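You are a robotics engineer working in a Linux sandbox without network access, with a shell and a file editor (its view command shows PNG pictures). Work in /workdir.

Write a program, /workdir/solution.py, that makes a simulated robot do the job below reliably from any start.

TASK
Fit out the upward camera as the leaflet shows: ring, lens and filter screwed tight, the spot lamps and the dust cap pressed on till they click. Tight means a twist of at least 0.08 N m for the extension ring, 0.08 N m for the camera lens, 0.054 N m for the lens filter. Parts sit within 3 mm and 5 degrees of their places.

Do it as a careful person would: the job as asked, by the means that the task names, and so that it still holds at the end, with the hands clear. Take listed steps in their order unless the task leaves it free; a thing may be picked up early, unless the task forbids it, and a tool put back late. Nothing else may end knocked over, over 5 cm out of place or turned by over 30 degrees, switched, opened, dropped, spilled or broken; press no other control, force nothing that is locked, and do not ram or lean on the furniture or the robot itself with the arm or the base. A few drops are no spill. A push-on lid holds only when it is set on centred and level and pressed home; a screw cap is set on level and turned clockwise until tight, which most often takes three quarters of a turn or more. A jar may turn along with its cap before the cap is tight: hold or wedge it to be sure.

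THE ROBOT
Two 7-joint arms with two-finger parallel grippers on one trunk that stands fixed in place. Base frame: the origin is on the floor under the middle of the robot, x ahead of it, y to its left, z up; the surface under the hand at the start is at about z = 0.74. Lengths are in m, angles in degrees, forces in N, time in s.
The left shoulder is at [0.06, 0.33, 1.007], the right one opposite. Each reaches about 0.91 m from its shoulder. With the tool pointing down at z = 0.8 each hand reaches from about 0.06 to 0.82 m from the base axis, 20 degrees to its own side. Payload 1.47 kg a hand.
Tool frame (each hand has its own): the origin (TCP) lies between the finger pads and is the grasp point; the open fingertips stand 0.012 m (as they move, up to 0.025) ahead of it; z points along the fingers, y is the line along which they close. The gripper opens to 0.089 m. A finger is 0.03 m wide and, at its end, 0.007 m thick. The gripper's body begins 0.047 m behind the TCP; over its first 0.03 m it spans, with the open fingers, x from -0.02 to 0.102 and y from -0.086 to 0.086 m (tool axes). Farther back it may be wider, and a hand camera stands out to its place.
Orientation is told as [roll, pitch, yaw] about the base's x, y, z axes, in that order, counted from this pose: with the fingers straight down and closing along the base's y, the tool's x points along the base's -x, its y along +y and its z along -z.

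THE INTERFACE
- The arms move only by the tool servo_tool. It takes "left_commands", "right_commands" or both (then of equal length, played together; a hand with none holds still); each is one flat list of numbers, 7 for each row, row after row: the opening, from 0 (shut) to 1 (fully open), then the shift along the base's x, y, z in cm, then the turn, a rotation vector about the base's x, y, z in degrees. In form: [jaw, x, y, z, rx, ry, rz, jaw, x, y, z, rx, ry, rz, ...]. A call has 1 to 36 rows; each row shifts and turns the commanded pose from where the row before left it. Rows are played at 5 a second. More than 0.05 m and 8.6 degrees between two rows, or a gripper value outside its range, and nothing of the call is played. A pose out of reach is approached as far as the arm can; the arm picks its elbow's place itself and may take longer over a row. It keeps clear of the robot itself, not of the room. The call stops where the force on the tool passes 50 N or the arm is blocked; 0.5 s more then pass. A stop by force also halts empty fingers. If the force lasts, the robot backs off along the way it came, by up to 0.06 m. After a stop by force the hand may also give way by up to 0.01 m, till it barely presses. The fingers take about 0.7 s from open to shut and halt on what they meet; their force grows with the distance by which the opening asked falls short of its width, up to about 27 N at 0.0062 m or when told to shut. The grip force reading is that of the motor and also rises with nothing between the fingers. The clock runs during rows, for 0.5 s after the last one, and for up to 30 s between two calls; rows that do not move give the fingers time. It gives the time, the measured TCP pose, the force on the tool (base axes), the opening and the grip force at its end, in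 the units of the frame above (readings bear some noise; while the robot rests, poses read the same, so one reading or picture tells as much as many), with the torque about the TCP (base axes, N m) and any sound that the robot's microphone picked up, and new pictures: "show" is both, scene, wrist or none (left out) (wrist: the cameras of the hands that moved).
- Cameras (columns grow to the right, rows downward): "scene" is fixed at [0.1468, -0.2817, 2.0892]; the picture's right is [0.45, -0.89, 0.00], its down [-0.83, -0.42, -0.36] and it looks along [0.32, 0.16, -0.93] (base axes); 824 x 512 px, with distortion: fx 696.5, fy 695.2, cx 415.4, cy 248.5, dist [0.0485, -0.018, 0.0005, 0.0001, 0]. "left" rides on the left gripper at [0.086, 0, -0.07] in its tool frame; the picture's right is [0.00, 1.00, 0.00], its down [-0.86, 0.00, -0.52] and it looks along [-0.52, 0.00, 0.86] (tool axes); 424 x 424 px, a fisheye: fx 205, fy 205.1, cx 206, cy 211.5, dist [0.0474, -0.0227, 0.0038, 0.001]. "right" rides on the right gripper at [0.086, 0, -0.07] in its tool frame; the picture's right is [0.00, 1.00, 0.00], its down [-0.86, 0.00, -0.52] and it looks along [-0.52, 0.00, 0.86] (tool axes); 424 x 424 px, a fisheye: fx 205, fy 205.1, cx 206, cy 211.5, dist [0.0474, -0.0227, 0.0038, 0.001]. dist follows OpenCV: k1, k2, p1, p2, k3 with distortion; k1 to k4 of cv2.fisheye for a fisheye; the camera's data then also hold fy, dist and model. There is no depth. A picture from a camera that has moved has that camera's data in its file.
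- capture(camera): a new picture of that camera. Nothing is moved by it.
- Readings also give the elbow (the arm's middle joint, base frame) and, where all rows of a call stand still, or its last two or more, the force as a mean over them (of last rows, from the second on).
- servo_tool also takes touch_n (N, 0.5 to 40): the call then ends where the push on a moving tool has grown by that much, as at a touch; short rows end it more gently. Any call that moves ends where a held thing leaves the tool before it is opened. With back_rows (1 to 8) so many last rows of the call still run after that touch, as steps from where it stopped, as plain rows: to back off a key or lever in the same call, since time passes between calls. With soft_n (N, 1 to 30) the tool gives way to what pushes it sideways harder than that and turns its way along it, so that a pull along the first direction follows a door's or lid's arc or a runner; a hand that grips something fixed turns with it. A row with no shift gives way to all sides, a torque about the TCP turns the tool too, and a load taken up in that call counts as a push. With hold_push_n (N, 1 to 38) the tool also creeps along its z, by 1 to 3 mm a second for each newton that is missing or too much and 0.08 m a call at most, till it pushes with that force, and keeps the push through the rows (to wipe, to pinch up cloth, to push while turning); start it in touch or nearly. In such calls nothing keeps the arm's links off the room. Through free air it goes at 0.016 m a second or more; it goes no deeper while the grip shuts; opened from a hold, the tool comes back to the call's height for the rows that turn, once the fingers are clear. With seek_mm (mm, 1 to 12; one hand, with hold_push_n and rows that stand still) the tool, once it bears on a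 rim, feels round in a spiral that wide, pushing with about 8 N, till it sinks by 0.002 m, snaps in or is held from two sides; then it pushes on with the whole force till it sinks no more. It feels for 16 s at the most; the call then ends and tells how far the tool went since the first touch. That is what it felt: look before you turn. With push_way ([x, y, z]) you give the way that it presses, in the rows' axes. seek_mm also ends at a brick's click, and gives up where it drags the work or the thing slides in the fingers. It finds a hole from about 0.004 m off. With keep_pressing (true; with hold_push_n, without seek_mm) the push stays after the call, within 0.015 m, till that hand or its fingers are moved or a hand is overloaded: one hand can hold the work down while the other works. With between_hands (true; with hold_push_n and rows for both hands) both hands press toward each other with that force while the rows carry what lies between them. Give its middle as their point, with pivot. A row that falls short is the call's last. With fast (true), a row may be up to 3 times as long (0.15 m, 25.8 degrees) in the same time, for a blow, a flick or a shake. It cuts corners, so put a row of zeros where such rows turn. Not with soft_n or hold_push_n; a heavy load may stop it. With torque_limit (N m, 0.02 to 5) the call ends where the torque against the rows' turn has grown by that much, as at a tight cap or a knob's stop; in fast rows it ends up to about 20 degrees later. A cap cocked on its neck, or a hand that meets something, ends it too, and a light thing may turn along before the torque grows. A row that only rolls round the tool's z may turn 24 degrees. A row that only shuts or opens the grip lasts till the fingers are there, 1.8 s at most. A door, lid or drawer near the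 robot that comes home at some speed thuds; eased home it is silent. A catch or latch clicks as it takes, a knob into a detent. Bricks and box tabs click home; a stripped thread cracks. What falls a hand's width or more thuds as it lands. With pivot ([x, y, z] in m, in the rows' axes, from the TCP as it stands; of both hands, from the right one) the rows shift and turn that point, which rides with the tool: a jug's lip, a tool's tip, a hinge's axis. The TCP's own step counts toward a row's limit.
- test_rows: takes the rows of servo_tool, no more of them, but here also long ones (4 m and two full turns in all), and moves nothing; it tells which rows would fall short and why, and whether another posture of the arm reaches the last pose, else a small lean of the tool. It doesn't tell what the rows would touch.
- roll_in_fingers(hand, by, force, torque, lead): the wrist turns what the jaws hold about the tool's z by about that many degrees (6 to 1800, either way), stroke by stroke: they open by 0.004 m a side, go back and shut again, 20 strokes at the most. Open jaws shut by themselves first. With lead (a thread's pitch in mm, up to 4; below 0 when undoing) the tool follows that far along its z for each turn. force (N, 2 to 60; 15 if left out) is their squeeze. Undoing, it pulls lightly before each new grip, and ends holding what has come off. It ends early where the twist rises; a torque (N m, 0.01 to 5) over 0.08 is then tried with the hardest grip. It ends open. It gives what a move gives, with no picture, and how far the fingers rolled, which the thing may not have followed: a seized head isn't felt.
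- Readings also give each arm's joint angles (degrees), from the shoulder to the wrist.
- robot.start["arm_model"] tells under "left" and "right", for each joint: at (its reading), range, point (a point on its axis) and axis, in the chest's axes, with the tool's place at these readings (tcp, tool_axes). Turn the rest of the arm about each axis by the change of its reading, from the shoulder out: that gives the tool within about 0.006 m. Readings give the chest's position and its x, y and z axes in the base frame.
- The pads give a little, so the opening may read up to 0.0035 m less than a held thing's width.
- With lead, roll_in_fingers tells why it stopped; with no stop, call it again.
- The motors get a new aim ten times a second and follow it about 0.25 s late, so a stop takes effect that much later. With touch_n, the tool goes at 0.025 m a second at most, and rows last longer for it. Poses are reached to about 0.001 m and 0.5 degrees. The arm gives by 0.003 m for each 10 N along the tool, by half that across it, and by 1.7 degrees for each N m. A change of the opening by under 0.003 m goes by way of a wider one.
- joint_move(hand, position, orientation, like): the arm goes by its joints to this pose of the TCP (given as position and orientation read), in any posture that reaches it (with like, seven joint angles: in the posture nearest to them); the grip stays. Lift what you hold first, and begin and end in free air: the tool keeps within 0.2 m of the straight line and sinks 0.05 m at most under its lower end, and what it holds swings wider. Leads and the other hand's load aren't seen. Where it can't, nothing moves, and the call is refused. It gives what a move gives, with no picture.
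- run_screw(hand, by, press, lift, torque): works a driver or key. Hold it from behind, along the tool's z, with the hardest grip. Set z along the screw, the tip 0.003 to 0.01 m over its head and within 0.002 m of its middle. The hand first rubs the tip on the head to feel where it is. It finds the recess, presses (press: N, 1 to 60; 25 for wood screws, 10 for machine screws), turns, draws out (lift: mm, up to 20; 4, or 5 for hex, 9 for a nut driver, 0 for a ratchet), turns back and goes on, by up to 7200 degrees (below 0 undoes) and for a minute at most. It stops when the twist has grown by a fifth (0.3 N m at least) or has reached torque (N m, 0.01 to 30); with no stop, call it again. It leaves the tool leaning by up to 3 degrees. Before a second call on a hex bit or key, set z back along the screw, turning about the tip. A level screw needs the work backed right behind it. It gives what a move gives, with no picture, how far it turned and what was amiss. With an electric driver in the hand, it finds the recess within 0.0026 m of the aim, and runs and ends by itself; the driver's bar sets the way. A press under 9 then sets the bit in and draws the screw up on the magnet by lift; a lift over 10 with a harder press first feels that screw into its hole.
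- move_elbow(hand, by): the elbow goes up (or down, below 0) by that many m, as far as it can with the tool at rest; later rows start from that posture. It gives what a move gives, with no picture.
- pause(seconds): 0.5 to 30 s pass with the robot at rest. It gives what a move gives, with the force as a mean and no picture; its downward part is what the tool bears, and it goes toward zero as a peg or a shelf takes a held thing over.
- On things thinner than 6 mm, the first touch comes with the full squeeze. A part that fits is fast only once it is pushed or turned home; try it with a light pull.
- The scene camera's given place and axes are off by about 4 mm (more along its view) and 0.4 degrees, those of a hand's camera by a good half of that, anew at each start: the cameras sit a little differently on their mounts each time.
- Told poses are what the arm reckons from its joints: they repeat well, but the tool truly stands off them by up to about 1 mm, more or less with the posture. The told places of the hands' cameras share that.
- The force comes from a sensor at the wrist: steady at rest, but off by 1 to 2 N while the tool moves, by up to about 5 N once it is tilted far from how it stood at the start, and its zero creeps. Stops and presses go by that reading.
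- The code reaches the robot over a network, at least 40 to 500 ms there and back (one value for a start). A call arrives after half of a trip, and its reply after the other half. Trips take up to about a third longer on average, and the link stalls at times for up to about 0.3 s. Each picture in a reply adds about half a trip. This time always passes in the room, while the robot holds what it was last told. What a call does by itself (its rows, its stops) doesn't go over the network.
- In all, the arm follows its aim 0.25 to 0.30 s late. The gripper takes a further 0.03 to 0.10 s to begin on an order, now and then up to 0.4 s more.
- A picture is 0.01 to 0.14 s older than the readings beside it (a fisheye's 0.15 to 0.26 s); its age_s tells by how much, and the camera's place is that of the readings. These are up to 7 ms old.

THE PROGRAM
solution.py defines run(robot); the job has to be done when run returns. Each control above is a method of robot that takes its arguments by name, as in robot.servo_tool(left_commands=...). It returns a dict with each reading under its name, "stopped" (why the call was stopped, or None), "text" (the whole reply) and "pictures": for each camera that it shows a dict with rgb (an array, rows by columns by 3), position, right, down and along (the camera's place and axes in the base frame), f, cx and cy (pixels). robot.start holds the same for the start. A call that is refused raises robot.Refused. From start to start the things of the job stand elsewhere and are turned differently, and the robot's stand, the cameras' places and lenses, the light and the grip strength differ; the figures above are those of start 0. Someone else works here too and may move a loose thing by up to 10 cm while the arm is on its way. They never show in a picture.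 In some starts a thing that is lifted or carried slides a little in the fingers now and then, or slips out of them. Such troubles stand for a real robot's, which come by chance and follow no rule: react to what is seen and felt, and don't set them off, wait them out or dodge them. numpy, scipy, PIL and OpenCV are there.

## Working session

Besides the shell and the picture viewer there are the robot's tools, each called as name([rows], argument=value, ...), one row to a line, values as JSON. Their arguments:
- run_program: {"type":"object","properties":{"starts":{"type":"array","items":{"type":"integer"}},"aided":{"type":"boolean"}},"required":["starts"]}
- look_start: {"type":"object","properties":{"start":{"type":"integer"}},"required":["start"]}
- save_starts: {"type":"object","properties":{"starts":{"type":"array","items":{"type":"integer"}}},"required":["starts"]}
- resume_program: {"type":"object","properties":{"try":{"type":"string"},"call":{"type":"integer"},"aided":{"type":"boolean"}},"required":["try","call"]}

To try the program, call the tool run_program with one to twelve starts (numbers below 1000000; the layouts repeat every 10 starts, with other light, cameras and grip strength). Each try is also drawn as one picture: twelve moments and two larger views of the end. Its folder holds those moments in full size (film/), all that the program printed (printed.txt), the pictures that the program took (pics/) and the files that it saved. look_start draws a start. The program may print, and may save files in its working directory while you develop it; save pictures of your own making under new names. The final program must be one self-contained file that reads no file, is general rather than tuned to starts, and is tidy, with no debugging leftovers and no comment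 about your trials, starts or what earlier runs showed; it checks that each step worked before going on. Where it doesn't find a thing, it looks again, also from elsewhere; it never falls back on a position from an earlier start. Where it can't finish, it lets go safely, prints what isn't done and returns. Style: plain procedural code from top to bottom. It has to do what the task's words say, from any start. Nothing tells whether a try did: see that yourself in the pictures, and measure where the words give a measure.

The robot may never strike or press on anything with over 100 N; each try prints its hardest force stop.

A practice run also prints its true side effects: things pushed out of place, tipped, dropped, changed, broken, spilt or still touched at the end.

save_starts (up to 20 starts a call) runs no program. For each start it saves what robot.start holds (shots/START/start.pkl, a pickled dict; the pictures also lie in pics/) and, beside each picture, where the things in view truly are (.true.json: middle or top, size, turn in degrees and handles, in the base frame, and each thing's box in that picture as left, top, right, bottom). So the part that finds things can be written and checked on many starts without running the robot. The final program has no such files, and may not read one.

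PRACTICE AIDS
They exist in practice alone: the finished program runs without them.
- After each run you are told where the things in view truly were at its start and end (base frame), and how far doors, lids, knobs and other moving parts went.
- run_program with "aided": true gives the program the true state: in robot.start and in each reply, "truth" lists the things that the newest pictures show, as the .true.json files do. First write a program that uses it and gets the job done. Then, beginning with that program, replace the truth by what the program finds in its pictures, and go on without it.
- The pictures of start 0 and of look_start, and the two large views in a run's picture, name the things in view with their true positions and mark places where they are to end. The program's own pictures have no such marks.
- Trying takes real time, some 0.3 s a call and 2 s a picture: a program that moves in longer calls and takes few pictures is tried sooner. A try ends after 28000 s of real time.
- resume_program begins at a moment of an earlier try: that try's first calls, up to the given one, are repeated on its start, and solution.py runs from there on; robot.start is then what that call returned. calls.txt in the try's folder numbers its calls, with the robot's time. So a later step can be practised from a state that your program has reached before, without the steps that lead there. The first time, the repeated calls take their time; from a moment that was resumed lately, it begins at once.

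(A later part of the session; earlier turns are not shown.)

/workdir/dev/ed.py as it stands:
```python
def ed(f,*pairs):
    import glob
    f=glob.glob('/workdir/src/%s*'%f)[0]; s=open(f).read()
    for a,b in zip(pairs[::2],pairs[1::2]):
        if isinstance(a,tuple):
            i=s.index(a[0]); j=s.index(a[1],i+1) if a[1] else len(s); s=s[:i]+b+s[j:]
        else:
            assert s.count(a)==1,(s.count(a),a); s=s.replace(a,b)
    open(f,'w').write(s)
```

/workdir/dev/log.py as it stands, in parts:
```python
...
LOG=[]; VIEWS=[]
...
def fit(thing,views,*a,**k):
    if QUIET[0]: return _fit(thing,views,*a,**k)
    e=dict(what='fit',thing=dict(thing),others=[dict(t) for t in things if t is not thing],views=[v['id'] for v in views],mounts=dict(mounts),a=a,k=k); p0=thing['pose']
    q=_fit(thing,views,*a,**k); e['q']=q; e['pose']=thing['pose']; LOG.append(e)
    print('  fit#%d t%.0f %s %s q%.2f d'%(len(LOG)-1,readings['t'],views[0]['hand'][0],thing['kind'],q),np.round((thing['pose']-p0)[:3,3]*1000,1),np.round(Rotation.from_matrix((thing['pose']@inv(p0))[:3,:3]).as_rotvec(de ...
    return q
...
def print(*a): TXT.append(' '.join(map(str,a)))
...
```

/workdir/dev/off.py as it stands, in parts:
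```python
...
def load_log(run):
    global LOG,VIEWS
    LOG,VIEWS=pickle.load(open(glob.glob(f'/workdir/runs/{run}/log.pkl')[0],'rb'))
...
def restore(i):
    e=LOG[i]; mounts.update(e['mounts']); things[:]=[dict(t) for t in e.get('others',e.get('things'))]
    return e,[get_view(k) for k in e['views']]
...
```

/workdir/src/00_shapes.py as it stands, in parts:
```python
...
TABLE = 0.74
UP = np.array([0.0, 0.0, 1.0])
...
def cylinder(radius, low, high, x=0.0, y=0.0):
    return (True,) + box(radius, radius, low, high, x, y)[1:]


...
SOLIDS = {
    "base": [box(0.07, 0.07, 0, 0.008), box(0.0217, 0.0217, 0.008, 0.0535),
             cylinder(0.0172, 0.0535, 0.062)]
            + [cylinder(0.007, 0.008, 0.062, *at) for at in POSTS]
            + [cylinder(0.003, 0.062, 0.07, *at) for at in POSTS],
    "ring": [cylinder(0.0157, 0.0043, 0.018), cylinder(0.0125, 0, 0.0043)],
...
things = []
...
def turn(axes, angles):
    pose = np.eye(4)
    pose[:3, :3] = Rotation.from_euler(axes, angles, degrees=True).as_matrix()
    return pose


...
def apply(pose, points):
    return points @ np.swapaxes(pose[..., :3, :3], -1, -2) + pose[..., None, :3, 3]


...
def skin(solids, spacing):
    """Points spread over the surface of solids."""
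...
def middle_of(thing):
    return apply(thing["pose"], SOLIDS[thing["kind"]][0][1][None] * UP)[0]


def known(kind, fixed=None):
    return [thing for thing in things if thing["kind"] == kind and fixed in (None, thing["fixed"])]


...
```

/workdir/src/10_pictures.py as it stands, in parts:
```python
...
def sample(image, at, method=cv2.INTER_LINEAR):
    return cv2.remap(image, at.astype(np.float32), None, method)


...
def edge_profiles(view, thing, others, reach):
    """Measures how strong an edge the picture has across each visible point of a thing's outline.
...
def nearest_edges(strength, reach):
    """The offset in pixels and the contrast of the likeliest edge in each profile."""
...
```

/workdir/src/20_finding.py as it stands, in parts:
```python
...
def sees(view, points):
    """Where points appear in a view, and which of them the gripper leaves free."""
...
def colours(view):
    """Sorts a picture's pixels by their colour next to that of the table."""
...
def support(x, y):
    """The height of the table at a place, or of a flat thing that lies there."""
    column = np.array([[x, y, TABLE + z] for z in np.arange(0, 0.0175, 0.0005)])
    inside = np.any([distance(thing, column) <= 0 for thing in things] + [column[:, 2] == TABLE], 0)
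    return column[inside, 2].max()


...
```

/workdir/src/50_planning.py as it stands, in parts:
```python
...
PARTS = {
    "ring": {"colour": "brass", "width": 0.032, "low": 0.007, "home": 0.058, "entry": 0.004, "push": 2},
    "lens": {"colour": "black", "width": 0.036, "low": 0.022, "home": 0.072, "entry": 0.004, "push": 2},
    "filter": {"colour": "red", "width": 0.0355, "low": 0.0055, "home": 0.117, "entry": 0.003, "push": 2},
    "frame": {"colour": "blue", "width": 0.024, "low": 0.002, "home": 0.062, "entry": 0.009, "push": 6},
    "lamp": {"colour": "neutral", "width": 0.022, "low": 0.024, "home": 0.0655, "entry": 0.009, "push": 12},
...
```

View /workdir/v/a.png

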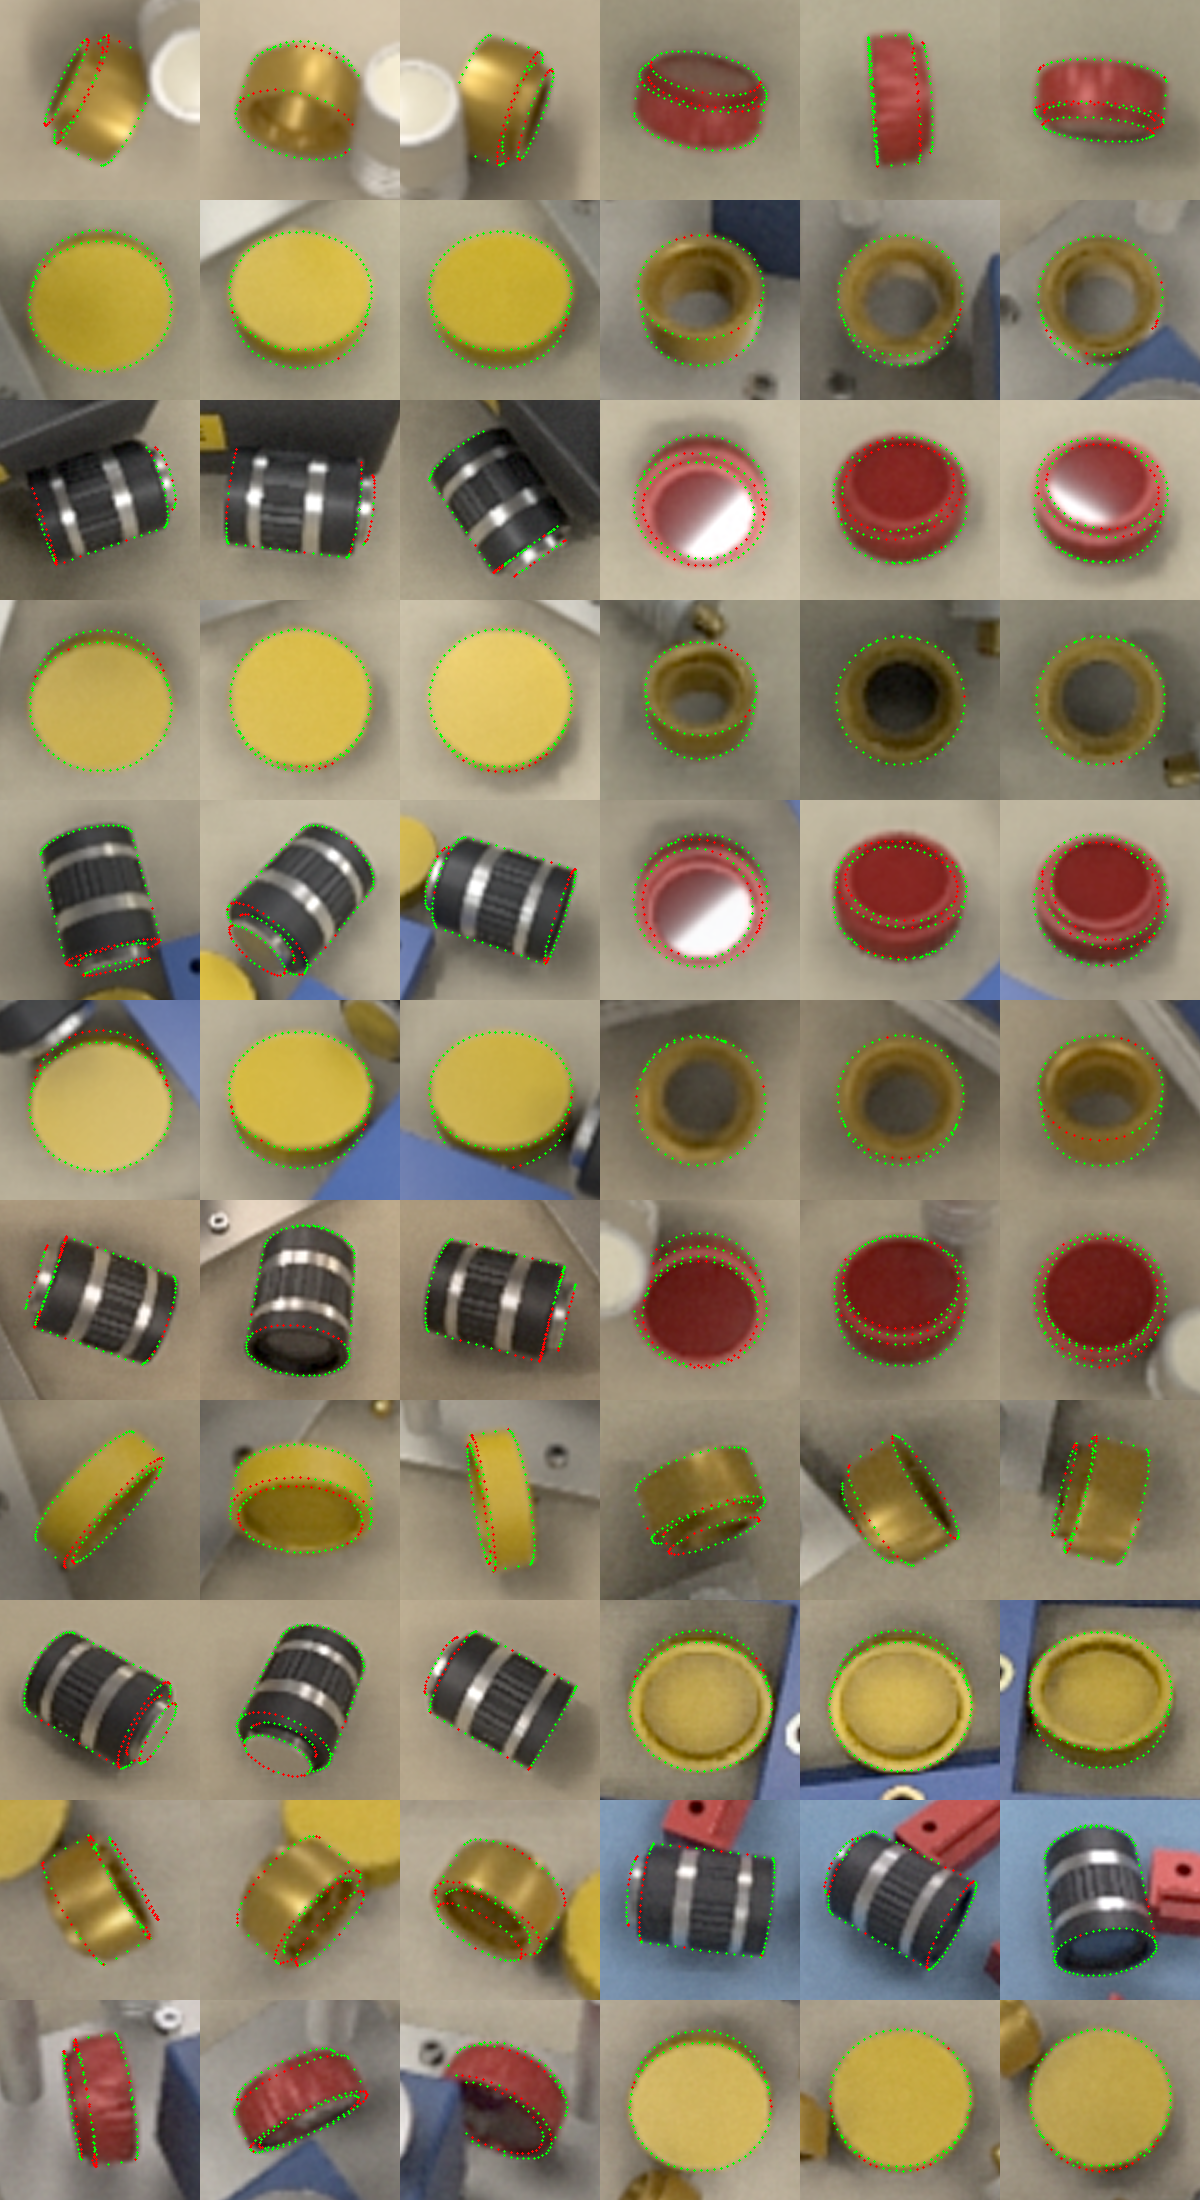

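```bash
cd /workdir; cat > /tmp/e.py <<'E'
import sys; sys.path.insert(0,'/workdir/dev')
from ed import ed
ed('00',('    cap=[cylinder','    lamp=SOLIDS'),'''    cap=[cylinder(0.02185, 0.001, 0.0128), circle(0.0185, 0)],
    ring=SOLIDS["ring"] + [circle(0.013, 0.018), circle(0.0097, 0)],
    lens=SOLIDS["lens"] + [cylinder(0.0179, 0.0135, 0.018), cylinder(0.0179, 0.033, 0.0375)],
    filter=SOLIDS["filter"] + [circle(0.015, 0.0145), circle(0.0135, 0)],
''','[cylinder(0.0091, 0.0468, 0.0468)]','[circle(0.009, 0.0468)]','cylinder(0.0032, 0.012, 0.012, *at)','circle(0.0032, 0.012, *at)','cylinder(0.007, 0.012, 0.012, *at)','circle(0.007, 0.012, *at)',
'PIN = 0.0087','''def circle(radius, height, x=0.0, y=0.0):
    return cylinder(radius, height, height, x, y)


PIN = 0.0087''')
ed('20',('def locate','def find_things'),'''def rough_poses(kind, place, views):
    """Middles and axes with which a round part would best fill the space that shows its colour."""
    steps = np.arange(-30, 31) * 0.002
    cube = place + np.stack(np.meshgrid(steps, steps, steps, indexing="ij"), -1).reshape(61, -1, 3)
    votes, voters = 0, 0
    for view in views:
        at, seen = sees(view, cube)
        votes += seen * sample(colours(view)[PARTS[kind]["colour"]].astype(np.float32), at)
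        voters += seen
    filled = ((votes / np.maximum(voters, 2)) ** 2 - (cube[..., 2] < TABLE)).reshape(61, 61, 61)
    body = skin(SOLIDS[kind][:1], 0.005) - SOLIDS[kind][0][1]
    random, result = np.random.default_rng(0), []
    for axis in [UP, UP] + [turn("z", yaw)[0, :3] for yaw in range(0, 180, 30)]:
        middle = place
        for spread in (1, 0.5, 0.25, 0.1):
            middles = middle + spread * 0.012 * random.normal(size=(400, 3))
            axes = axis + spread * 0.15 * random.normal(size=(400, 3))
            angles = np.c_[np.arccos(axes[:, 2] / norm(axes, axis=1)), np.arctan2(axes[:, 1], axes[:, 0])]
            offsets = body @ Rotation.from_euler("yz", angles).inv().as_matrix()
            cells = [np.round((middles[:, None] + size * offsets - place) / 0.002) for size in (0.85, 1.2)]
            inside, outside = (filled[tuple(np.clip(cell + 30, 0, 60).astype(int).T)] for cell in cells)
            best = (inside - np.maximum(outside, 0)).mean(0).argmax()
            middle, axis = middles[best], axes[best] / norm(axes[best])
        result.append((middle, axis))
    return result


def evidence(thing, views):
    """Counts the points of a thing's outline that lie on an edge against those that do not."""
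    offset, contrast = nearest_edges(np.vstack([edge_profiles(view, thing, things, 2)[2] for view in views]), 2)
    return np.sum(np.exp(-(offset / 0.7) ** 2) * np.minimum(contrast / 12, 1) - 0.25)


def locate(kind, place, views):
    """Finds how a round part lies near a place: on either end, on its side or propped up askew."""
    trials = []
    for middle, axis in rough_poses(kind, place, views):
        level = UP if abs(axis[2]) > 0.7 else axis * [1, 1, 0]
        for way in (1, -1):
            flat, askew = tumbled(kind, middle, way * level), tumbled(kind, middle, way * axis)
            flat["pose"][2, 3] += support(*middle[:2]) - lowest(flat)
            for part, slack in ((flat, [0.002, 0.002, 0.0002, 0.1, 0.1, 6]), (askew, [0.002] * 3 + [6] * 3)):
                fit(part, views, slack)
                part["score"] = fit(part, views, np.divide(slack, 2), reach=4)
                if part["score"] > 0.5 and lowest(part) > TABLE - 0.002:
                    trials.append((evidence(part, views) * (1.25 if part is flat else 1), part))
    return [dict(p, ev=e) for e, p in sorted(trials, key=lambda trial: -trial[0])]


''','def tumbled','''def lowest(thing):
    return apply(thing["pose"], skin(SOLIDS[thing["kind"]], 0.003))[:, 2].min()


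def tumbled''')
E
python3 /tmp/e.py; cat > dev/t11.py <<'E'
exec(open('dev/off.py').read())
ims=[]; rng=np.random.default_rng(1); OUT=[]
for run in sorted(glob.glob('runs/025_*')):
    load_log(run[5:])
    for i,e in enumerate(LOG):
        if e['what']=='insp' and e['kind'] in sys.argv[1:]:
            e,vs=restore(i); k=e['kind']; c=np.array(e['truth']['centre']); near=[t for t in known(k) if norm(middle_of(t)-c)<.03]
            things[:]=[t for t in things if not any(t is n for n in near)]
            if not vs: continue
            t0=time.time(); R=locate(k,c+rng.normal(size=3)*.005,vs)
            if not R: print(run[-2:],i,k,'none'); continue
            tl=lambda t:np.degrees(np.arccos(t['pose'][2,2]))
            alt=([r for r in R if r['pose'][:3,2]@R[0]['pose'][:3,2]<.8]+[dict(R[0],ev=0,score=0)])[0]
            H=skin(SOLIDS[k],.01)[:,2].max(); OUT.append((run[5:],i,R[0],e['truth']))
            print(run[-2:],i,k,'true',e['truth']['tilt'],'| tilt %.0f q%.2f e%.0f err'%(tl(R[0]),R[0]['score'],R[0]['ev']),np.round(((R[0]['pose']@[0,0,H/2,1])[:3]-c)*1000,1),'alt %.0f q%.2f e%.0f'%(tl(alt),alt['score'],alt['ev']),'%.0fs'%(time.time()-t0))
pickle.dump(OUT,open('v/loc_%s.pkl'%sys.argv[1],'wb'))
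E
(python3 dev/t11.py ring lens lamp > /tmp/o1 &  python3 dev/t11.py filter cap > /tmp/o2; wait); sort -k3,3 /tmp/o1 /tmp/o2
```

```text
50 19 cap true 0 | tilt 0 q0.93 e364 err [-0.1  0.5  0.1] alt 180 q0.53 e184 12s
52 19 cap true 0 | tilt 0 q0.93 e338 err [ 0.1 -0.5  0.1] alt 180 q0.55 e200 11s
54 20 cap true 0 | tilt 0 q0.89 e306 err [ 0.7 -0.6  0.2] alt 180 q0.50 e145 14s
57 20 cap true 90 | tilt 90 q0.72 e228 err [ 0.1  0.3 -0.1] alt 90 q0.72 e219 14s
58 18 cap true 180 | tilt 180 q0.89 e413 err [-0.1  0.3  0.3] alt 0 q0.94 e370 10s
59 19 cap true 0 | tilt 0 q0.89 e306 err [-0.   0.5 -0.1] alt 180 q0.56 e185 13s
50 16 filter true 90 | tilt 90 q0.76 e388 err [ 0.5  0.3 -0.5] alt 85 q0.51 e111 16s
52 17 filter true 180 | tilt 180 q0.75 e434 err [ 0.1 -0.4  0.9] alt 0 q0.57 e142 16s
54 17 filter true 180 | tilt 180 q0.79 e501 err [ 0.3 -0.7  1.4] alt 0 q0.76 e326 17s
57 17 filter true 0 | tilt 0 q0.83 e315 err [ 0.6 -0.1  0.8] alt 179 q0.71 e281 15s
59 17 filter true 90 | tilt 90 q0.74 e327 err [ 0.2  0.3 -0.4] alt 84 q0.61 e158 17s
50 17 lamp true 90 | tilt 90 q0.57 e116 err [-0.2  0.4 -0.3] alt 90 q0.55 e93 12s
50 18 lamp true 90 | tilt 90 q0.68 e172 err [ 0.1  0.1 -0.4] alt 90 q0.58 e127 12s
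52 18 lamp true 90 | tilt 90 q0.69 e181 err [-0.1  0.6 -0.2] alt 90 q0.63 e142 11s
54 18 lamp true 90 | tilt 90 q0.70 e146 err [ 0.2 -0.8 -0.5] alt 90 q0.62 e119 13s
54 19 lamp true 90 | tilt 90 q0.67 e157 err [-0.3 -0.2 -0.5] alt 90 q0.58 e117 12s
57 18 lamp true 90 | tilt 90 q0.63 e142 err [ 0.7 -0.  -0.2] alt 90 q0.57 e94 6s
57 19 lamp true 90 | tilt 89 q0.64 e109 err [ 1.  -0.7  1.2] alt 92 q0.55 e81 7s
58 17 lamp true 90 | tilt 90 q0.70 e164 err [-0.6 -0.3 -0. ] alt 90 q0.62 e116 5s
59 18 lamp true 90 | tilt 90 q0.70 e173 err [ 0.2 -0.1 -0.4] alt 90 q0.62 e130 6s
52 16 lens true 90 | tilt 90 q0.65 e235 err [ 1.2  6.1 -0.5] alt 90 q0.53 e148 15s
54 16 lens true 90 | tilt 90 q0.66 e433 err [ 6.4 -1.8 -0.1] alt 90 q0.53 e247 21s
57 16 lens true 90 | tilt 90 q0.70 e465 err [-4.6  4.7 -0.7] alt 90 q0.54 e248 12s
58 16 lens true 90 | tilt 90 q0.70 e469 err [ 5.3 -2.8 -0.3] alt 90 q0.58 e277 11s
59 16 lens true 90 | tilt 90 q0.65 e394 err [-5.9 -1.7 -0.6] alt 88 q0.60 e270 10s
50 15 ring true 90 | tilt 90 q0.69 e260 err [ 0.  -0.3 -0.5] alt 90 q0.00 e0 15s
52 15 ring true 0 | tilt 0 q0.82 e285 err [-0.1 -0.3 -1.2] alt 177 q0.65 e207 14s
54 15 ring true 0 | tilt 0 q0.94 e355 err [ 0.5 -0.6 -0.1] alt 180 q0.78 e269 15s
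57 15 ring true 0 | tilt 0 q0.87 e283 err [ 0.4 -0.4 -0. ] alt 177 q0.77 e261 13s
58 15 ring true 90 | tilt 90 q0.75 e346 err [ 0.1 -0.3 -0.2] alt 90 q0.59 e184 9s
59 15 ring true 90 | tilt 90 q0.73 e306 err [ 0.6  0.6 -0.3] alt 82 q0.57 e130 9s
```

```bash
cd /workdir && wc -l src/*.py && cat src/00_shapes.py src/10_pictures.py src/20_finding.py
```

```text
  192 src/00_shapes.py
  117 src/10_pictures.py
  216 src/20_finding.py
  188 src/30_arm.py
   97 src/40_survey.py
  126 src/50_planning.py
  233 src/60_steps.py
 1169 total
"""Fits out the upward camera: ring, lens, filter, lamp frame, spot lamps and dust cap.

Lengths are in metres and angles in degrees. A pose is a 4 x 4 matrix. A thing is a dict with its
kind and its pose; its origin lies in the middle of its foot.
"""
import cv2
import numpy as np
from numpy.linalg import inv, norm
from scipy.spatial.transform import Rotation

# ---------------------------------------------------------------- shapes

TABLE = 0.74
UP = np.array([0.0, 0.0, 1.0])
SIDE = {"left": 1, "right": -1}


def box(half_x, half_y, low, high, x=0.0, y=0.0):
    return False, np.array([x, y, (low + high) / 2]), np.array([half_x, half_y, (high - low) / 2])


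def cylinder(radius, low, high, x=0.0, y=0.0):
    return (True,) + box(radius, radius, low, high, x, y)[1:]


def circle(radius, height, x=0.0, y=0.0):
    return cylinder(radius, height, height, x, y)


PIN = 0.0087
POSTS = [(0.052, 0.052), (-0.052, 0.052), (-0.052, -0.052), (0.052, -0.052)]
SOCKETS = [(0.052, 0.0), (0.0, 0.052), (-0.052, 0.0), (0.0, -0.052)]
SOLIDS = {
    "base": [box(0.07, 0.07, 0, 0.008), box(0.0217, 0.0217, 0.008, 0.0535),
             cylinder(0.0172, 0.0535, 0.062)]
            + [cylinder(0.007, 0.008, 0.062, *at) for at in POSTS]
            + [cylinder(0.003, 0.062, 0.07, *at) for at in POSTS],
    "ring": [cylinder(0.0157, 0.0043, 0.018), cylinder(0.0125, 0, 0.0043)],
    "lens": [cylinder(0.0179, 0.0055, 0.048), cylinder(0.0125, 0, 0.0055)],
    "filter": [cylinder(0.0176, 0.0035, 0.0145), cylinder(0.015, 0, 0.0035)],
    "frame": [box(0.012 + abs(y), 0.012 + abs(x), 0, 0.012, x, y) for x, y in SOCKETS],
    "lamp": [cylinder(0.0105, PIN, 0.0468), cylinder(0.004, 0, PIN)],
    "cap": [cylinder(0.02185, 0, 0.013)],
    "holder": [box(0.098, 0.022, 0, 0.0155)],
    "book": [box(0.105, 0.074, 0, 0.016)],
    "tote": [box(0.1, 0.07, 0, 0.055)],
    "leaflet": [box(0.1485, 0.21, -0.003, 0, 0.1485)],
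    "stand": [box(0.092, 0.213, 0, 0.03, 0.11)],
    "unseen": [box(0.45, 1.0, 0, 0.27, 0.75)],
}
OUTLINES = dict(
    SOLIDS,
    cap=[cylinder(0.02185, 0.001, 0.0128), circle(0.0185, 0)],
    ring=SOLIDS["ring"] + [circle(0.013, 0.018), circle(0.0097, 0)],
    lens=SOLIDS["lens"] + [cylinder(0.0179, 0.0135, 0.018), cylinder(0.0179, 0.033, 0.0375)],
    filter=SOLIDS["filter"] + [circle(0.015, 0.0145), circle(0.0135, 0)],
    lamp=SOLIDS["lamp"] + [circle(0.009, 0.0468)],
    frame=[box(0.064, 0.064, 0, 0.012), box(0.04, 0.04, 0.012, 0.012)]
    + [circle(0.0032, 0.012, *at) for at in POSTS]
    + [circle(0.007, 0.012, *at) for at in SOCKETS])

# What is known of the robot and the table; run() fills these in.
readings = {}
mounts = {}
targets = {}
jaws = {}
things = []


def shift(x=0.0, y=0.0, z=0.0):
    pose = np.eye(4)
    pose[:3, 3] = x, y, z
    return pose


def turn(axes, angles):
    pose = np.eye(4)
    pose[:3, :3] = Rotation.from_euler(axes, angles, degrees=True).as_matrix()
    return pose


def nudge(step):
    """The pose of a shift (first three numbers) and a rotation vector in radians (last three)."""
    pose = shift(*step[:3])
    pose[:3, :3] = Rotation.from_rotvec(step[3:]).as_matrix()
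    return pose


def apply(pose, points):
    return points @ np.swapaxes(pose[..., :3, :3], -1, -2) + pose[..., None, :3, 3]


def fingertip(width):
    """How far the fingertips stand ahead of the TCP at this opening."""
    return np.interp(width / 0.089, np.linspace(0, 1, 6), [0.0242, 0.025, 0.0245, 0.0224, 0.018, 0.012])


def finger_solids(width):
    """Pad, finger, knuckle and link of both sides, in the tool's frame."""
    tip = fingertip(width)
    parts = [(0.015, 0.007, 0.038, 0), (0.009, 0.013, 0.045, 0.012), (0.013, 0.019, 0.07, 0.039),
             (0.008, 0.035, 0.075, 0.047), (0.008, 0.051, 0.08, 0.057)]
    return [box(half, thick / 2, tip - back, tip - front, 0, side * (width + thick) / 2)
            for half, thick, back, front in parts for side in (1, -1)]


def skin(solids, spacing):
    """Points spread over the surface of solids."""
    points = []
    for is_round, middle, half in solids:
        steps = [np.linspace(-1, 1, int(2 * size / spacing) + 2) for size in half]
        cube = np.stack(np.meshgrid(*steps), -1).reshape(-1, 3)
        cube = cube[np.abs(cube).max(1) == 1]
        if is_round:
            cube[:, :2] /= np.maximum(norm(cube[:, :2], axis=1, keepdims=True), 1)
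        points.append(middle + cube * half)
    return np.vstack(points)


def middle_of(thing):
    return apply(thing["pose"], SOLIDS[thing["kind"]][0][1][None] * UP)[0]


def known(kind, fixed=None):
    return [thing for thing in things if thing["kind"] == kind and fixed in (None, thing["fixed"])]


def number_of(kind):
    return len(SOCKETS) if kind == "lamp" else 1


def distance(thing, points):
    """Distance of points from a thing, below zero inside it."""
    local = apply(inv(thing["pose"]), points)
    nearest = np.inf
    for is_round, middle, half in SOLIDS[thing["kind"]]:
        x, y, z = np.moveaxis(np.abs(local - middle), -1, 0)
        gaps = [np.hypot(x, y) - half[0]] if is_round else [x - half[0], y - half[1]]
        gaps = np.array(gaps + [z - half[2]])
        nearest = np.minimum(nearest, norm(np.maximum(gaps, 0), axis=0) + np.minimum(gaps.max(0), 0))
    return nearest


def hidden(solids, pose, eye, points, margin):
    """Which points some solids, grown by a margin, hide from an eye."""
    to_local = inv(pose)
    local = apply(to_local, points)
    ray = apply(to_local, eye[None]) - local + 1e-12
    result = np.zeros(points.shape[:-1], bool)
    for is_round, middle, half in solids:
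        start, size = local - middle, half + margin
        one, other = (-size - start) / ray, (size - start) / ray
        enter, leave = np.minimum(one, other).max(-1), np.maximum(one, other).min(-1)
        if is_round:
            a = (ray[..., :2] ** 2).sum(-1)
            b = (start * ray)[..., :2].sum(-1)
            c = (start[..., :2] ** 2).sum(-1) - size[0] ** 2
            root = np.sqrt(np.maximum(b * b - a * c, 0))
            enter, leave = np.maximum(enter, (-b - root) / a), np.minimum(leave, (root - b) / a)
        result |= (leave > np.maximum(enter, 0)) & (enter < 1)
    return result


def outline(kind, eye):
    """Points and tangents along the edges that face an eye, all in the thing's own frame."""
    points, tangents = [], []
    for is_round, middle, half in OUTLINES[kind]:
        sight = eye - middle
        if is_round:
            angle = np.linspace(0, 2 * np.pi, 8 + int(half[0] / 0.0004), endpoint=False)
            outward = np.stack([np.cos(angle), np.sin(angle), 0 * angle], 1)
            rim = outward * half
            spread = np.arccos(min(1, half[0] / norm(sight[:2])))
            angle = np.arctan2(sight[1], sight[0]) + np.array([spread, -spread] * int(spread > 0.7))
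            uprights = np.stack([np.cos(angle), np.sin(angle), 0 * angle], 1) * half
        else:
            faces = np.array([[1, 0, 0], [0, 1, 0], [-1, 0, 0], [0, -1, 0.0]])
            outward = np.repeat(faces, 14, 0)
            rim = (outward + np.cross(UP, outward) * np.tile(np.linspace(-0.88, 0.88, 14), 4)[:, None]) * half
            facing = (faces * (sight - faces * half)).sum(1) > 0
            uprights = ((faces + np.roll(faces, 1, 0)) * half)[facing != np.roll(facing, 1)]
        facing = (outward * (sight - rim)).sum(1) > 0
        for end in (1, -1) if half[2] else (1,):
            seen = facing | (end * sight[2] > half[2]) | (half[2] == 0)
            points.append(middle + rim[seen] + end * half * UP)
            tangents.append(np.cross(UP, outward[seen]))
        for level in np.linspace(-1, 1, int(half[2] / 0.0015) + 1)[1:-1]:
            points.append(middle + uprights + level * half * UP)
            tangents.append(np.tile(UP, (len(uprights), 1)))
    return np.vstack(points), np.vstack(tangents)


# ---------------------------------------------------------------- pictures

def tool_pose(hand):
    orientation = turn("xyz", readings[hand + "_orientation"]) @ turn("y", 180)
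    return shift(*readings[hand + "_position"]) @ orientation


def pixels(view, points):
    """Where points in the camera's frame appear in a fisheye picture."""
    radius = np.hypot(points[..., 0], points[..., 1]) + 1e-12
    angle = np.arctan2(radius, points[..., 2])
    scale = angle * np.polyval([*view["dist"][::-1], 1], angle ** 2) / radius
    return points[..., :2] * scale[..., None] * [view["f"], view["fy"]] + [view["cx"], view["cy"]]


def sample(image, at, method=cv2.INTER_LINEAR):
    return cv2.remap(image, at.astype(np.float32), None, method)


def camera_pose(view):
    return view["tool"] @ mounts[view["hand"]]


def in_picture(view, at):
    """Which pixels lie inside the fisheye's circle and above the gripper's body."""
    offset = (at - [view["cx"], view["cy"]]) / view["f"]
    return (norm(offset, axis=-1) < 0.97) & (offset[..., 1] < 0.55)


def make_view(hand, picture):
    """A hand camera's picture, with the tool's pose and the fingers' shape at that time."""
    smooth = cv2.GaussianBlur(picture["rgb"].astype(np.float32), (0, 0), 0.6)
    fingers = finger_solids(readings[hand + "_grip_width"])
    return dict(picture, hand=hand, tool=tool_pose(hand), fingers=fingers, smooth=smooth)


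def edge_profiles(view, thing, others, reach):
    """Measures how strong an edge the picture has across each visible point of a thing's outline.

    Gives the points in the thing's frame, their normals in the picture, and for each the strengths
    from -reach to reach pixels, in steps of a quarter pixel.
    """
    camera = camera_pose(view)
    to_camera = inv(camera) @ thing["pose"]
    points, tangents = outline(thing["kind"], inv(to_camera)[:3, 3])
    at = pixels(view, apply(to_camera, points))
    along = pixels(view, apply(to_camera, points + 1e-4 * tangents)) - at
    along /= norm(along, axis=1, keepdims=True) + 1e-12
    normal = along[:, ::-1] * [-1, 1]
    covers = [(SOLIDS[thing["kind"]], thing["pose"], -0.0003), (view["fingers"], view["tool"], -0.0002)]
    seen = in_picture(view, at)
    for solids, pose, margin in covers + [(SOLIDS[other["kind"]], other["pose"], 0.0005) for other in others]:
        seen &= ~hidden(solids, pose, camera[:3, 3], apply(thing["pose"], points), margin)
    line = at[:, None] + np.arange(-reach, reach + 0.1, 0.25)[:, None] * normal[:, None]
    across, lengthwise = (norm(sample(view["smooth"], line + step[:, None] / 2, cv2.INTER_CUBIC)
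                               - sample(view["smooth"], line - step[:, None] / 2, cv2.INTER_CUBIC), axis=2)
                          for step in (normal, along))
    return points[seen], normal[seen], (across * (lengthwise < 0.6 * across))[seen]


def nearest_edges(strength, reach):
    """The offset in pixels and the contrast of the likeliest edge in each profile."""
    steps = np.arange(-reach, reach + 0.1, 0.25)[1:-1]
    here = strength[:, 1:-1]
    peaks = here * (here > strength[:, :-2]) * (here >= strength[:, 2:])
    best = np.argmax(np.sqrt(peaks) * np.exp(-(steps / reach) ** 2), 1)
    return steps[best], peaks[np.arange(len(best)), best]


def fit(thing, views, slack, frame=None, reach=8, free_mount=False):
    """Moves a thing onto its edges in the views and gives the share of its edges that agree.

    slack tells how far it is likely to be off along and about the axes of frame (by default the
    room's axes, at the thing). With free_mount the camera's place on the hand is fitted as well.
    """
    first, hand = thing["pose"], views[0]["hand"]
    first_mount = mounts[hand]
    frame = shift(*middle_of(thing)) if frame is None else frame
    others = [other for other in things if other is not thing and distance(other, first[None, :3, 3])[0] < 0.12]
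    scale = np.r_[slack[:3], np.radians(slack[3:]), ([0.002] * 3 + [0.004] * 3) * free_mount]
    unit = np.eye(len(scale))

    def put(state):
        thing["pose"] = frame @ nudge((state * scale)[:6]) @ inv(frame) @ first
        if free_mount:
            mounts[hand] = first_mount @ nudge((state * scale)[6:])

    def measure(state, width):
        put(state)
        profiles = [edge_profiles(view, thing, others, width) for view in views]
        places = []
        for trial in [*(state + 0.001 * unit), state]:
            put(trial)
            places.append(np.hstack([(pixels(view, apply(inv(camera_pose(view)) @ thing["pose"], points)) * normal).sum(1)
                                     for view, (points, normal, _) in zip(views, profiles)]))
        return np.vstack([profile[2] for profile in profiles]), (places[:-1] - places[-1]).T / 0.001

    # Many trial poses first, so that neighbouring edges are not taken for each other.
    state, random = np.zeros(len(scale)), np.random.default_rng(0)
    for spread in (1.5, 0.5):
        strength, slopes = measure(state, reach)
        trials = random.normal(size=(3000, len(scale))) * np.linspace(0, spread, 3000)[:, None]
        columns = np.clip(np.round(4 * (trials @ slopes.T + reach)), 0, 8 * reach).astype(int)
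        gain = np.sqrt(np.minimum(strength / 30, 1))[np.arange(len(strength)), columns].sum(1)
        state = state + trials[np.argmax(gain - 0.5 * ((state + trials) ** 2).sum(1))]
    for width in (5, 4, 3) * free_mount + (2, 2, 2):
        strength, slopes = measure(state, width)
        offset, contrast = nearest_edges(strength, width)
        step = 0 * state
        for _ in range(5):
            weight = np.minimum(contrast / 15, 1) ** 2 / (1 + ((slopes @ step - offset) * 3 / width) ** 2)
            step = np.linalg.solve(slopes.T * weight @ slopes + unit, slopes.T * weight @ offset - state)
        state = state + step
    put(state)
    return np.sum((np.abs(slopes @ step - offset) < 0.9) & (contrast > 4)) / max(len(contrast), 30)


# ---------------------------------------------------------------- finding things

CELL = 0.0025
GRID = np.stack(np.meshgrid(np.arange(0.15, 1.2, CELL), np.arange(-1.0, 1.0, CELL), [TABLE], indexing="ij"), -1)[:, :, 0]
ON_TABLE = [0.0015, 0.0015, 0.0003, 0.1, 0.1, 3]
LYING = turn("y", 90)
LEANING = shift(z=0.005) @ turn("y", -60)

LOW, HIGH = 0.012, 0.047
bare_room = np.zeros(GRID.shape[:2])


def patch(half_x, half_y, x=0.0):
    return [box(half_x, half_y, 0, 0, x)]


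def spot(radius):
    return [cylinder(radius, 0, 0)]


# How things may rest and look from above: kind, pose on the table, turns to try, and coloured patches.
LOOKS = [
    ("leaflet", LEANING, range(0, 360, 3), [("pale", LOW, patch(0.03, 0.21, 0.03)), ("table", LOW, patch(0.008, 0.21, -0.008))]),
    ("base", shift(), range(0, 90, 5), [("navy", HIGH, patch(0.0217, 0.0217)), ("metal", LOW, patch(0.07, 0.07))]),
    ("tote", shift(), range(0, 180, 5), [("black", HIGH, patch(0.1, 0.07))]),
    ("book", shift(), range(0, 180, 5), [("print", LOW, patch(0.105, 0.074))]),
    ("holder", shift(), range(0, 180, 4), [("grey", LOW, patch(0.098, 0.022))]),
    ("frame", shift(), range(0, 90, 5), [("blue", LOW, SOLIDS["frame"])]),
    ("cap", shift(), [0], [("yellow", LOW, spot(0.022))]),
    ("filter", shift(), [0], [("red", LOW, spot(0.018))]),
    ("ring", shift(), [0], [("brass", LOW, spot(0.016))]),
    ("lens", shift(), [0], [("black", HIGH, spot(0.018))]),
    ("lens", shift(-0.026, 0, 0.018) @ LYING, range(0, 360, 10), [("black", LOW, patch(0.021, 0.018))]),
    ("lamp", shift(), [0], [("white", HIGH, spot(0.009))]),
    ("lamp", shift(-0.028, 0, 0.011) @ LYING, range(0, 360, 10), [("metal", LOW, patch(0.019, 0.01)), ("brass", LOW, patch(0.004, 0.004, -0.024))]),
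]


def sees(view, points):
    """Where points appear in a view, and which of them the gripper leaves free."""
    covered = np.zeros(view["rgb"].shape[:2], np.uint8)
    for solid in view["fingers"]:
        corners = pixels(view, apply(inv(mounts[view["hand"]]), skin([solid], 0.01)))
        cv2.fillConvexPoly(covered, cv2.convexHull(np.round(corners).astype(np.int32)), 1)
    at = pixels(view, apply(inv(camera_pose(view)), points))
    return at, in_picture(view, at) & (sample(cv2.dilate(covered, np.ones((9, 9))), at) == 0)


def colours(view):
    """Sorts a picture's pixels by their colour next to that of the table."""
    image = np.log(view["smooth"] + 7)
    at, seen = sees(view, GRID[60:280:4, ::4])
    table = sample(image, at)[seen]
    table = table[(table[:, 1] > 4.3) & (table[:, 0] - table[:, 2] > 0.1)]
    for width in (0.1, 0.05):
        tint = table[:, 2] - table[:, 0]
        table = table[np.abs(tint - np.median(tint)) < width]
    red, light, blue = np.moveaxis(image - np.median(table, 0), -1, 0)
    green, blue = light - red, blue - red
    backdrop = cv2.morphologyEx(cv2.medianBlur(light, 5), cv2.MORPH_OPEN, np.ones((19, 19)))
    neutral = (blue > 0.07) & (blue < 0.4)
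    return {"table": (np.abs(blue) < 0.08) & (np.abs(green) < 0.05) & (light > -0.7),
            "print": (neutral & (light > -0.25)) | (green < -0.6),
            "neutral": neutral, "pale": neutral & (light > -0.25), "metal": neutral & (light > -0.55),
            "white": (blue > 0.04) & (blue < 0.4) & (light - backdrop > 0.2) & (light > -0.2),
            "grey": neutral & (light < -0.45) & (light > -1.05),
            "black": (light < -0.9) & (green > -0.2) & (blue > -0.2),
            "blue": (blue > 0.7) & (light > -0.85), "navy": (blue > 0.55) & (light < -0.5),
            "yellow": (blue < -0.6) & (light > -0.2) & (green > -0.4), "red": green < -0.6,
            "brass": (blue < -0.22) & (green > -0.45)}


def plan_view(views, height):
    """For each colour, the share of the views that show it at each cell of a level over the table."""
    points = GRID + height * UP
    votes, voters = 0, 0
    for view in views:
        eye = camera_pose(view)[:3, 3]
        at, seen = sees(view, points)
        for leaflet in known("leaflet"):
            seen[seen] = ~hidden(SOLIDS["leaflet"], leaflet["pose"], eye, points[seen], 0.004)
        seen = (seen * ((eye[2] - TABLE - height) / norm(points - eye, axis=-1)) ** 2).astype(np.float32)
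        votes = votes + np.array([sample(mask.astype(np.float32), at) * seen for mask in view["colours"].values()])
        voters = voters + seen
    return dict(zip(views[0]["colours"], votes / np.maximum(voters, 0.8)))


def stencil(solids, yaw):
    """A filter that gives a map's mean inside some solids less its mean just around them."""
    cells = int(max(norm(middle[:2]) + norm(half[:2]) for _, middle, half in solids) / CELL) + 6
    steps = np.arange(-cells, cells + 1) * CELL
    points = np.stack(np.meshgrid(steps, steps, indexing="ij"), -1) @ turn("z", yaw)[:2, :2]
    gap = np.min([norm(points - middle[:2], axis=-1) - half[0] if is_round else (np.abs(points - middle[:2]) - half[:2]).max(-1)
                  for is_round, middle, half in solids], 0)
    inside, around = gap < 0, (gap > 0.004) & (gap < 0.012)
    return (inside / inside.sum() - around / around.sum()).astype(np.float32)


def support(x, y):
    """The height of the table at a place, or of a flat thing that lies there."""
    column = np.array([[x, y, TABLE + z] for z in np.arange(0, 0.0175, 0.0005)])
    inside = np.any([distance(thing, column) <= 0 for thing in things] + [column[:, 2] == TABLE], 0)
    return column[inside, 2].max()


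def candidates(kind, views, levels, on_table):
    """Things of one kind that the views may show, each with a score from its colour and edges."""
    result = []
    for _, rest, yaws, patches in (look for look in LOOKS if look[0] == kind):
        best, best_yaw = np.zeros(on_table.shape), np.zeros(on_table.shape)
        for yaw in yaws:
            score = on_table * np.mean([cv2.filter2D(levels[height][colour], -1, stencil(solids, yaw))
                                        for colour, height, solids in patches], 0)
            best_yaw[score > best] = yaw
            best = np.maximum(best, score)
        for _ in range(10 if kind == "lamp" else 4):
            cell = np.unravel_index(best.argmax(), best.shape)
            if best[cell] < 0.15:
                break
            x, y, _ = GRID[cell]
            under = support(x, y)
            thing = {"kind": kind, "pose": shift(x, y, under) @ turn("z", best_yaw[cell]) @ rest, "fixed": False}
            thing["colour"] = best[cell]
            thing["score"] = best[cell] + fit(thing, views, [0.003, 0.003, 0.003, 0.1, 0.1, 3], reach=6)
            floors = rest[2, 3] + np.array([TABLE, under, max(TABLE, under - PIN * (kind == "lamp"))])
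            thing["pose"][2, 3] = floors[np.abs(floors - thing["pose"][2, 3]).argmin()]
            result.append(thing)
            best[norm(GRID - GRID[cell], axis=-1) < 0.02] = 0
    return sorted(result, key=lambda thing: -thing["score"])


def lowest(thing):
    return apply(thing["pose"], skin(SOLIDS[thing["kind"]], 0.003))[:, 2].min()


def tumbled(kind, middle, axis):
    """A round part with its middle at a place and its axis in any direction."""
    tilt, yaw = np.degrees([np.arccos(axis[2] / norm(axis)), np.arctan2(axis[1], axis[0])])
    pose = shift(*middle) @ turn("yz", [tilt, yaw]) @ shift(*-SOLIDS[kind][0][1] * UP)
    return {"kind": kind, "pose": pose, "fixed": False}


def rough_poses(kind, place, views):
    """Middles and axes with which a round part would best fill the space that shows its colour."""
    steps = np.arange(-30, 31) * 0.002
    cube = place + np.stack(np.meshgrid(steps, steps, steps, indexing="ij"), -1).reshape(61, -1, 3)
    votes, voters = 0, 0
    for view in views:
        at, seen = sees(view, cube)
        votes += seen * sample(colours(view)[PARTS[kind]["colour"]].astype(np.float32), at)
        voters += seen
    filled = ((votes / np.maximum(voters, 2)) ** 2 - (cube[..., 2] < TABLE)).reshape(61, 61, 61)
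    body = skin(SOLIDS[kind][:1], 0.005) - SOLIDS[kind][0][1]
    random, result = np.random.default_rng(0), []
    for axis in [UP, UP] + [turn("z", yaw)[0, :3] for yaw in range(0, 180, 30)]:
        middle = place
        for spread in (1, 0.5, 0.25, 0.1):
            middles = middle + spread * 0.012 * random.normal(size=(400, 3))
            axes = axis + spread * 0.15 * random.normal(size=(400, 3))
            angles = np.c_[np.arccos(axes[:, 2] / norm(axes, axis=1)), np.arctan2(axes[:, 1], axes[:, 0])]
            offsets = body @ Rotation.from_euler("yz", angles).inv().as_matrix()
            cells = [np.round((middles[:, None] + size * offsets - place) / 0.002) for size in (0.85, 1.2)]
            inside, outside = (filled[tuple(np.clip(cell + 30, 0, 60).astype(int).T)] for cell in cells)
            best = (inside - np.maximum(outside, 0)).mean(0).argmax()
            middle, axis = middles[best], axes[best] / norm(axes[best])
        result.append((middle, axis))
    return result


def evidence(thing, views):
    """Counts the points of a thing's outline that lie on an edge against those that do not."""
    offset, contrast = nearest_edges(np.vstack([edge_profiles(view, thing, things, 2)[2] for view in views]), 2)
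    return np.sum(np.exp(-(offset / 0.7) ** 2) * np.minimum(contrast / 12, 1) - 0.25)


def locate(kind, place, views):
    """Finds how a round part lies near a place: on either end, on its side or propped up askew."""
    trials = []
    for middle, axis in rough_poses(kind, place, views):
        level = UP if abs(axis[2]) > 0.7 else axis * [1, 1, 0]
        for way in (1, -1):
            flat, askew = tumbled(kind, middle, way * level), tumbled(kind, middle, way * axis)
            flat["pose"][2, 3] += support(*middle[:2]) - lowest(flat)
            for part, slack in ((flat, [0.002, 0.002, 0.0002, 0.1, 0.1, 6]), (askew, [0.002] * 3 + [6] * 3)):
                fit(part, views, slack)
                part["score"] = fit(part, views, np.divide(slack, 2), reach=4)
                if part["score"] > 0.5 and lowest(part) > TABLE - 0.002:
                    trials.append((evidence(part, views) * (1.25 if part is flat else 1), part))
    return [dict(p, ev=e) for e, p in sorted(trials, key=lambda trial: -trial[0])]


def find_things(views):
    """Replaces all that is known of loose things by what the views show."""
    earlier = things[:]
    things[:] = [thing for thing in things if thing["fixed"]]
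    for view in views:
        view["colours"] = colours(view)
    levels = {height: plan_view(views, height) for height in (LOW, HIGH)}
    bare = (levels[LOW]["table"] > 0.3).astype(np.uint8)
    bare_room[:] = CELL * cv2.distanceTransform(cv2.medianBlur(bare, 5), cv2.DIST_L2, 5)
    contours, _ = cv2.findContours(cv2.erode(bare, np.ones((7, 7), np.uint8)), cv2.RETR_EXTERNAL, cv2.CHAIN_APPROX_SIMPLE)
    on_table = cv2.fillConvexPoly(0 * bare, cv2.convexHull(max(contours, key=cv2.contourArea)), 1)
    for kind in dict.fromkeys(look[0] for look in LOOKS):
        wanted = number_of(kind)
        for thing in candidates(kind, views, levels, on_table) if len(known(kind)) < wanted else []:
            body = apply(thing["pose"], skin(SOLIDS[kind][:1], 0.005))
            clear = all(distance(other, body).min() > -0.003 for other in things)
            if len(known(kind)) < wanted and thing["score"] > 0.9 and clear:
                things.append(thing)
        if kind in ("leaflet", "tote", "book", "holder") and not known(kind):
            things.extend(thing for thing in earlier if thing["kind"] == kind)
        if kind == "leaflet":
            things.extend([dict(thing, kind="stand", pose=thing["pose"] @ inv(LEANING)) for thing in known(kind)])
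            levels = {height: plan_view(views, height) for height in (LOW, HIGH)}
```

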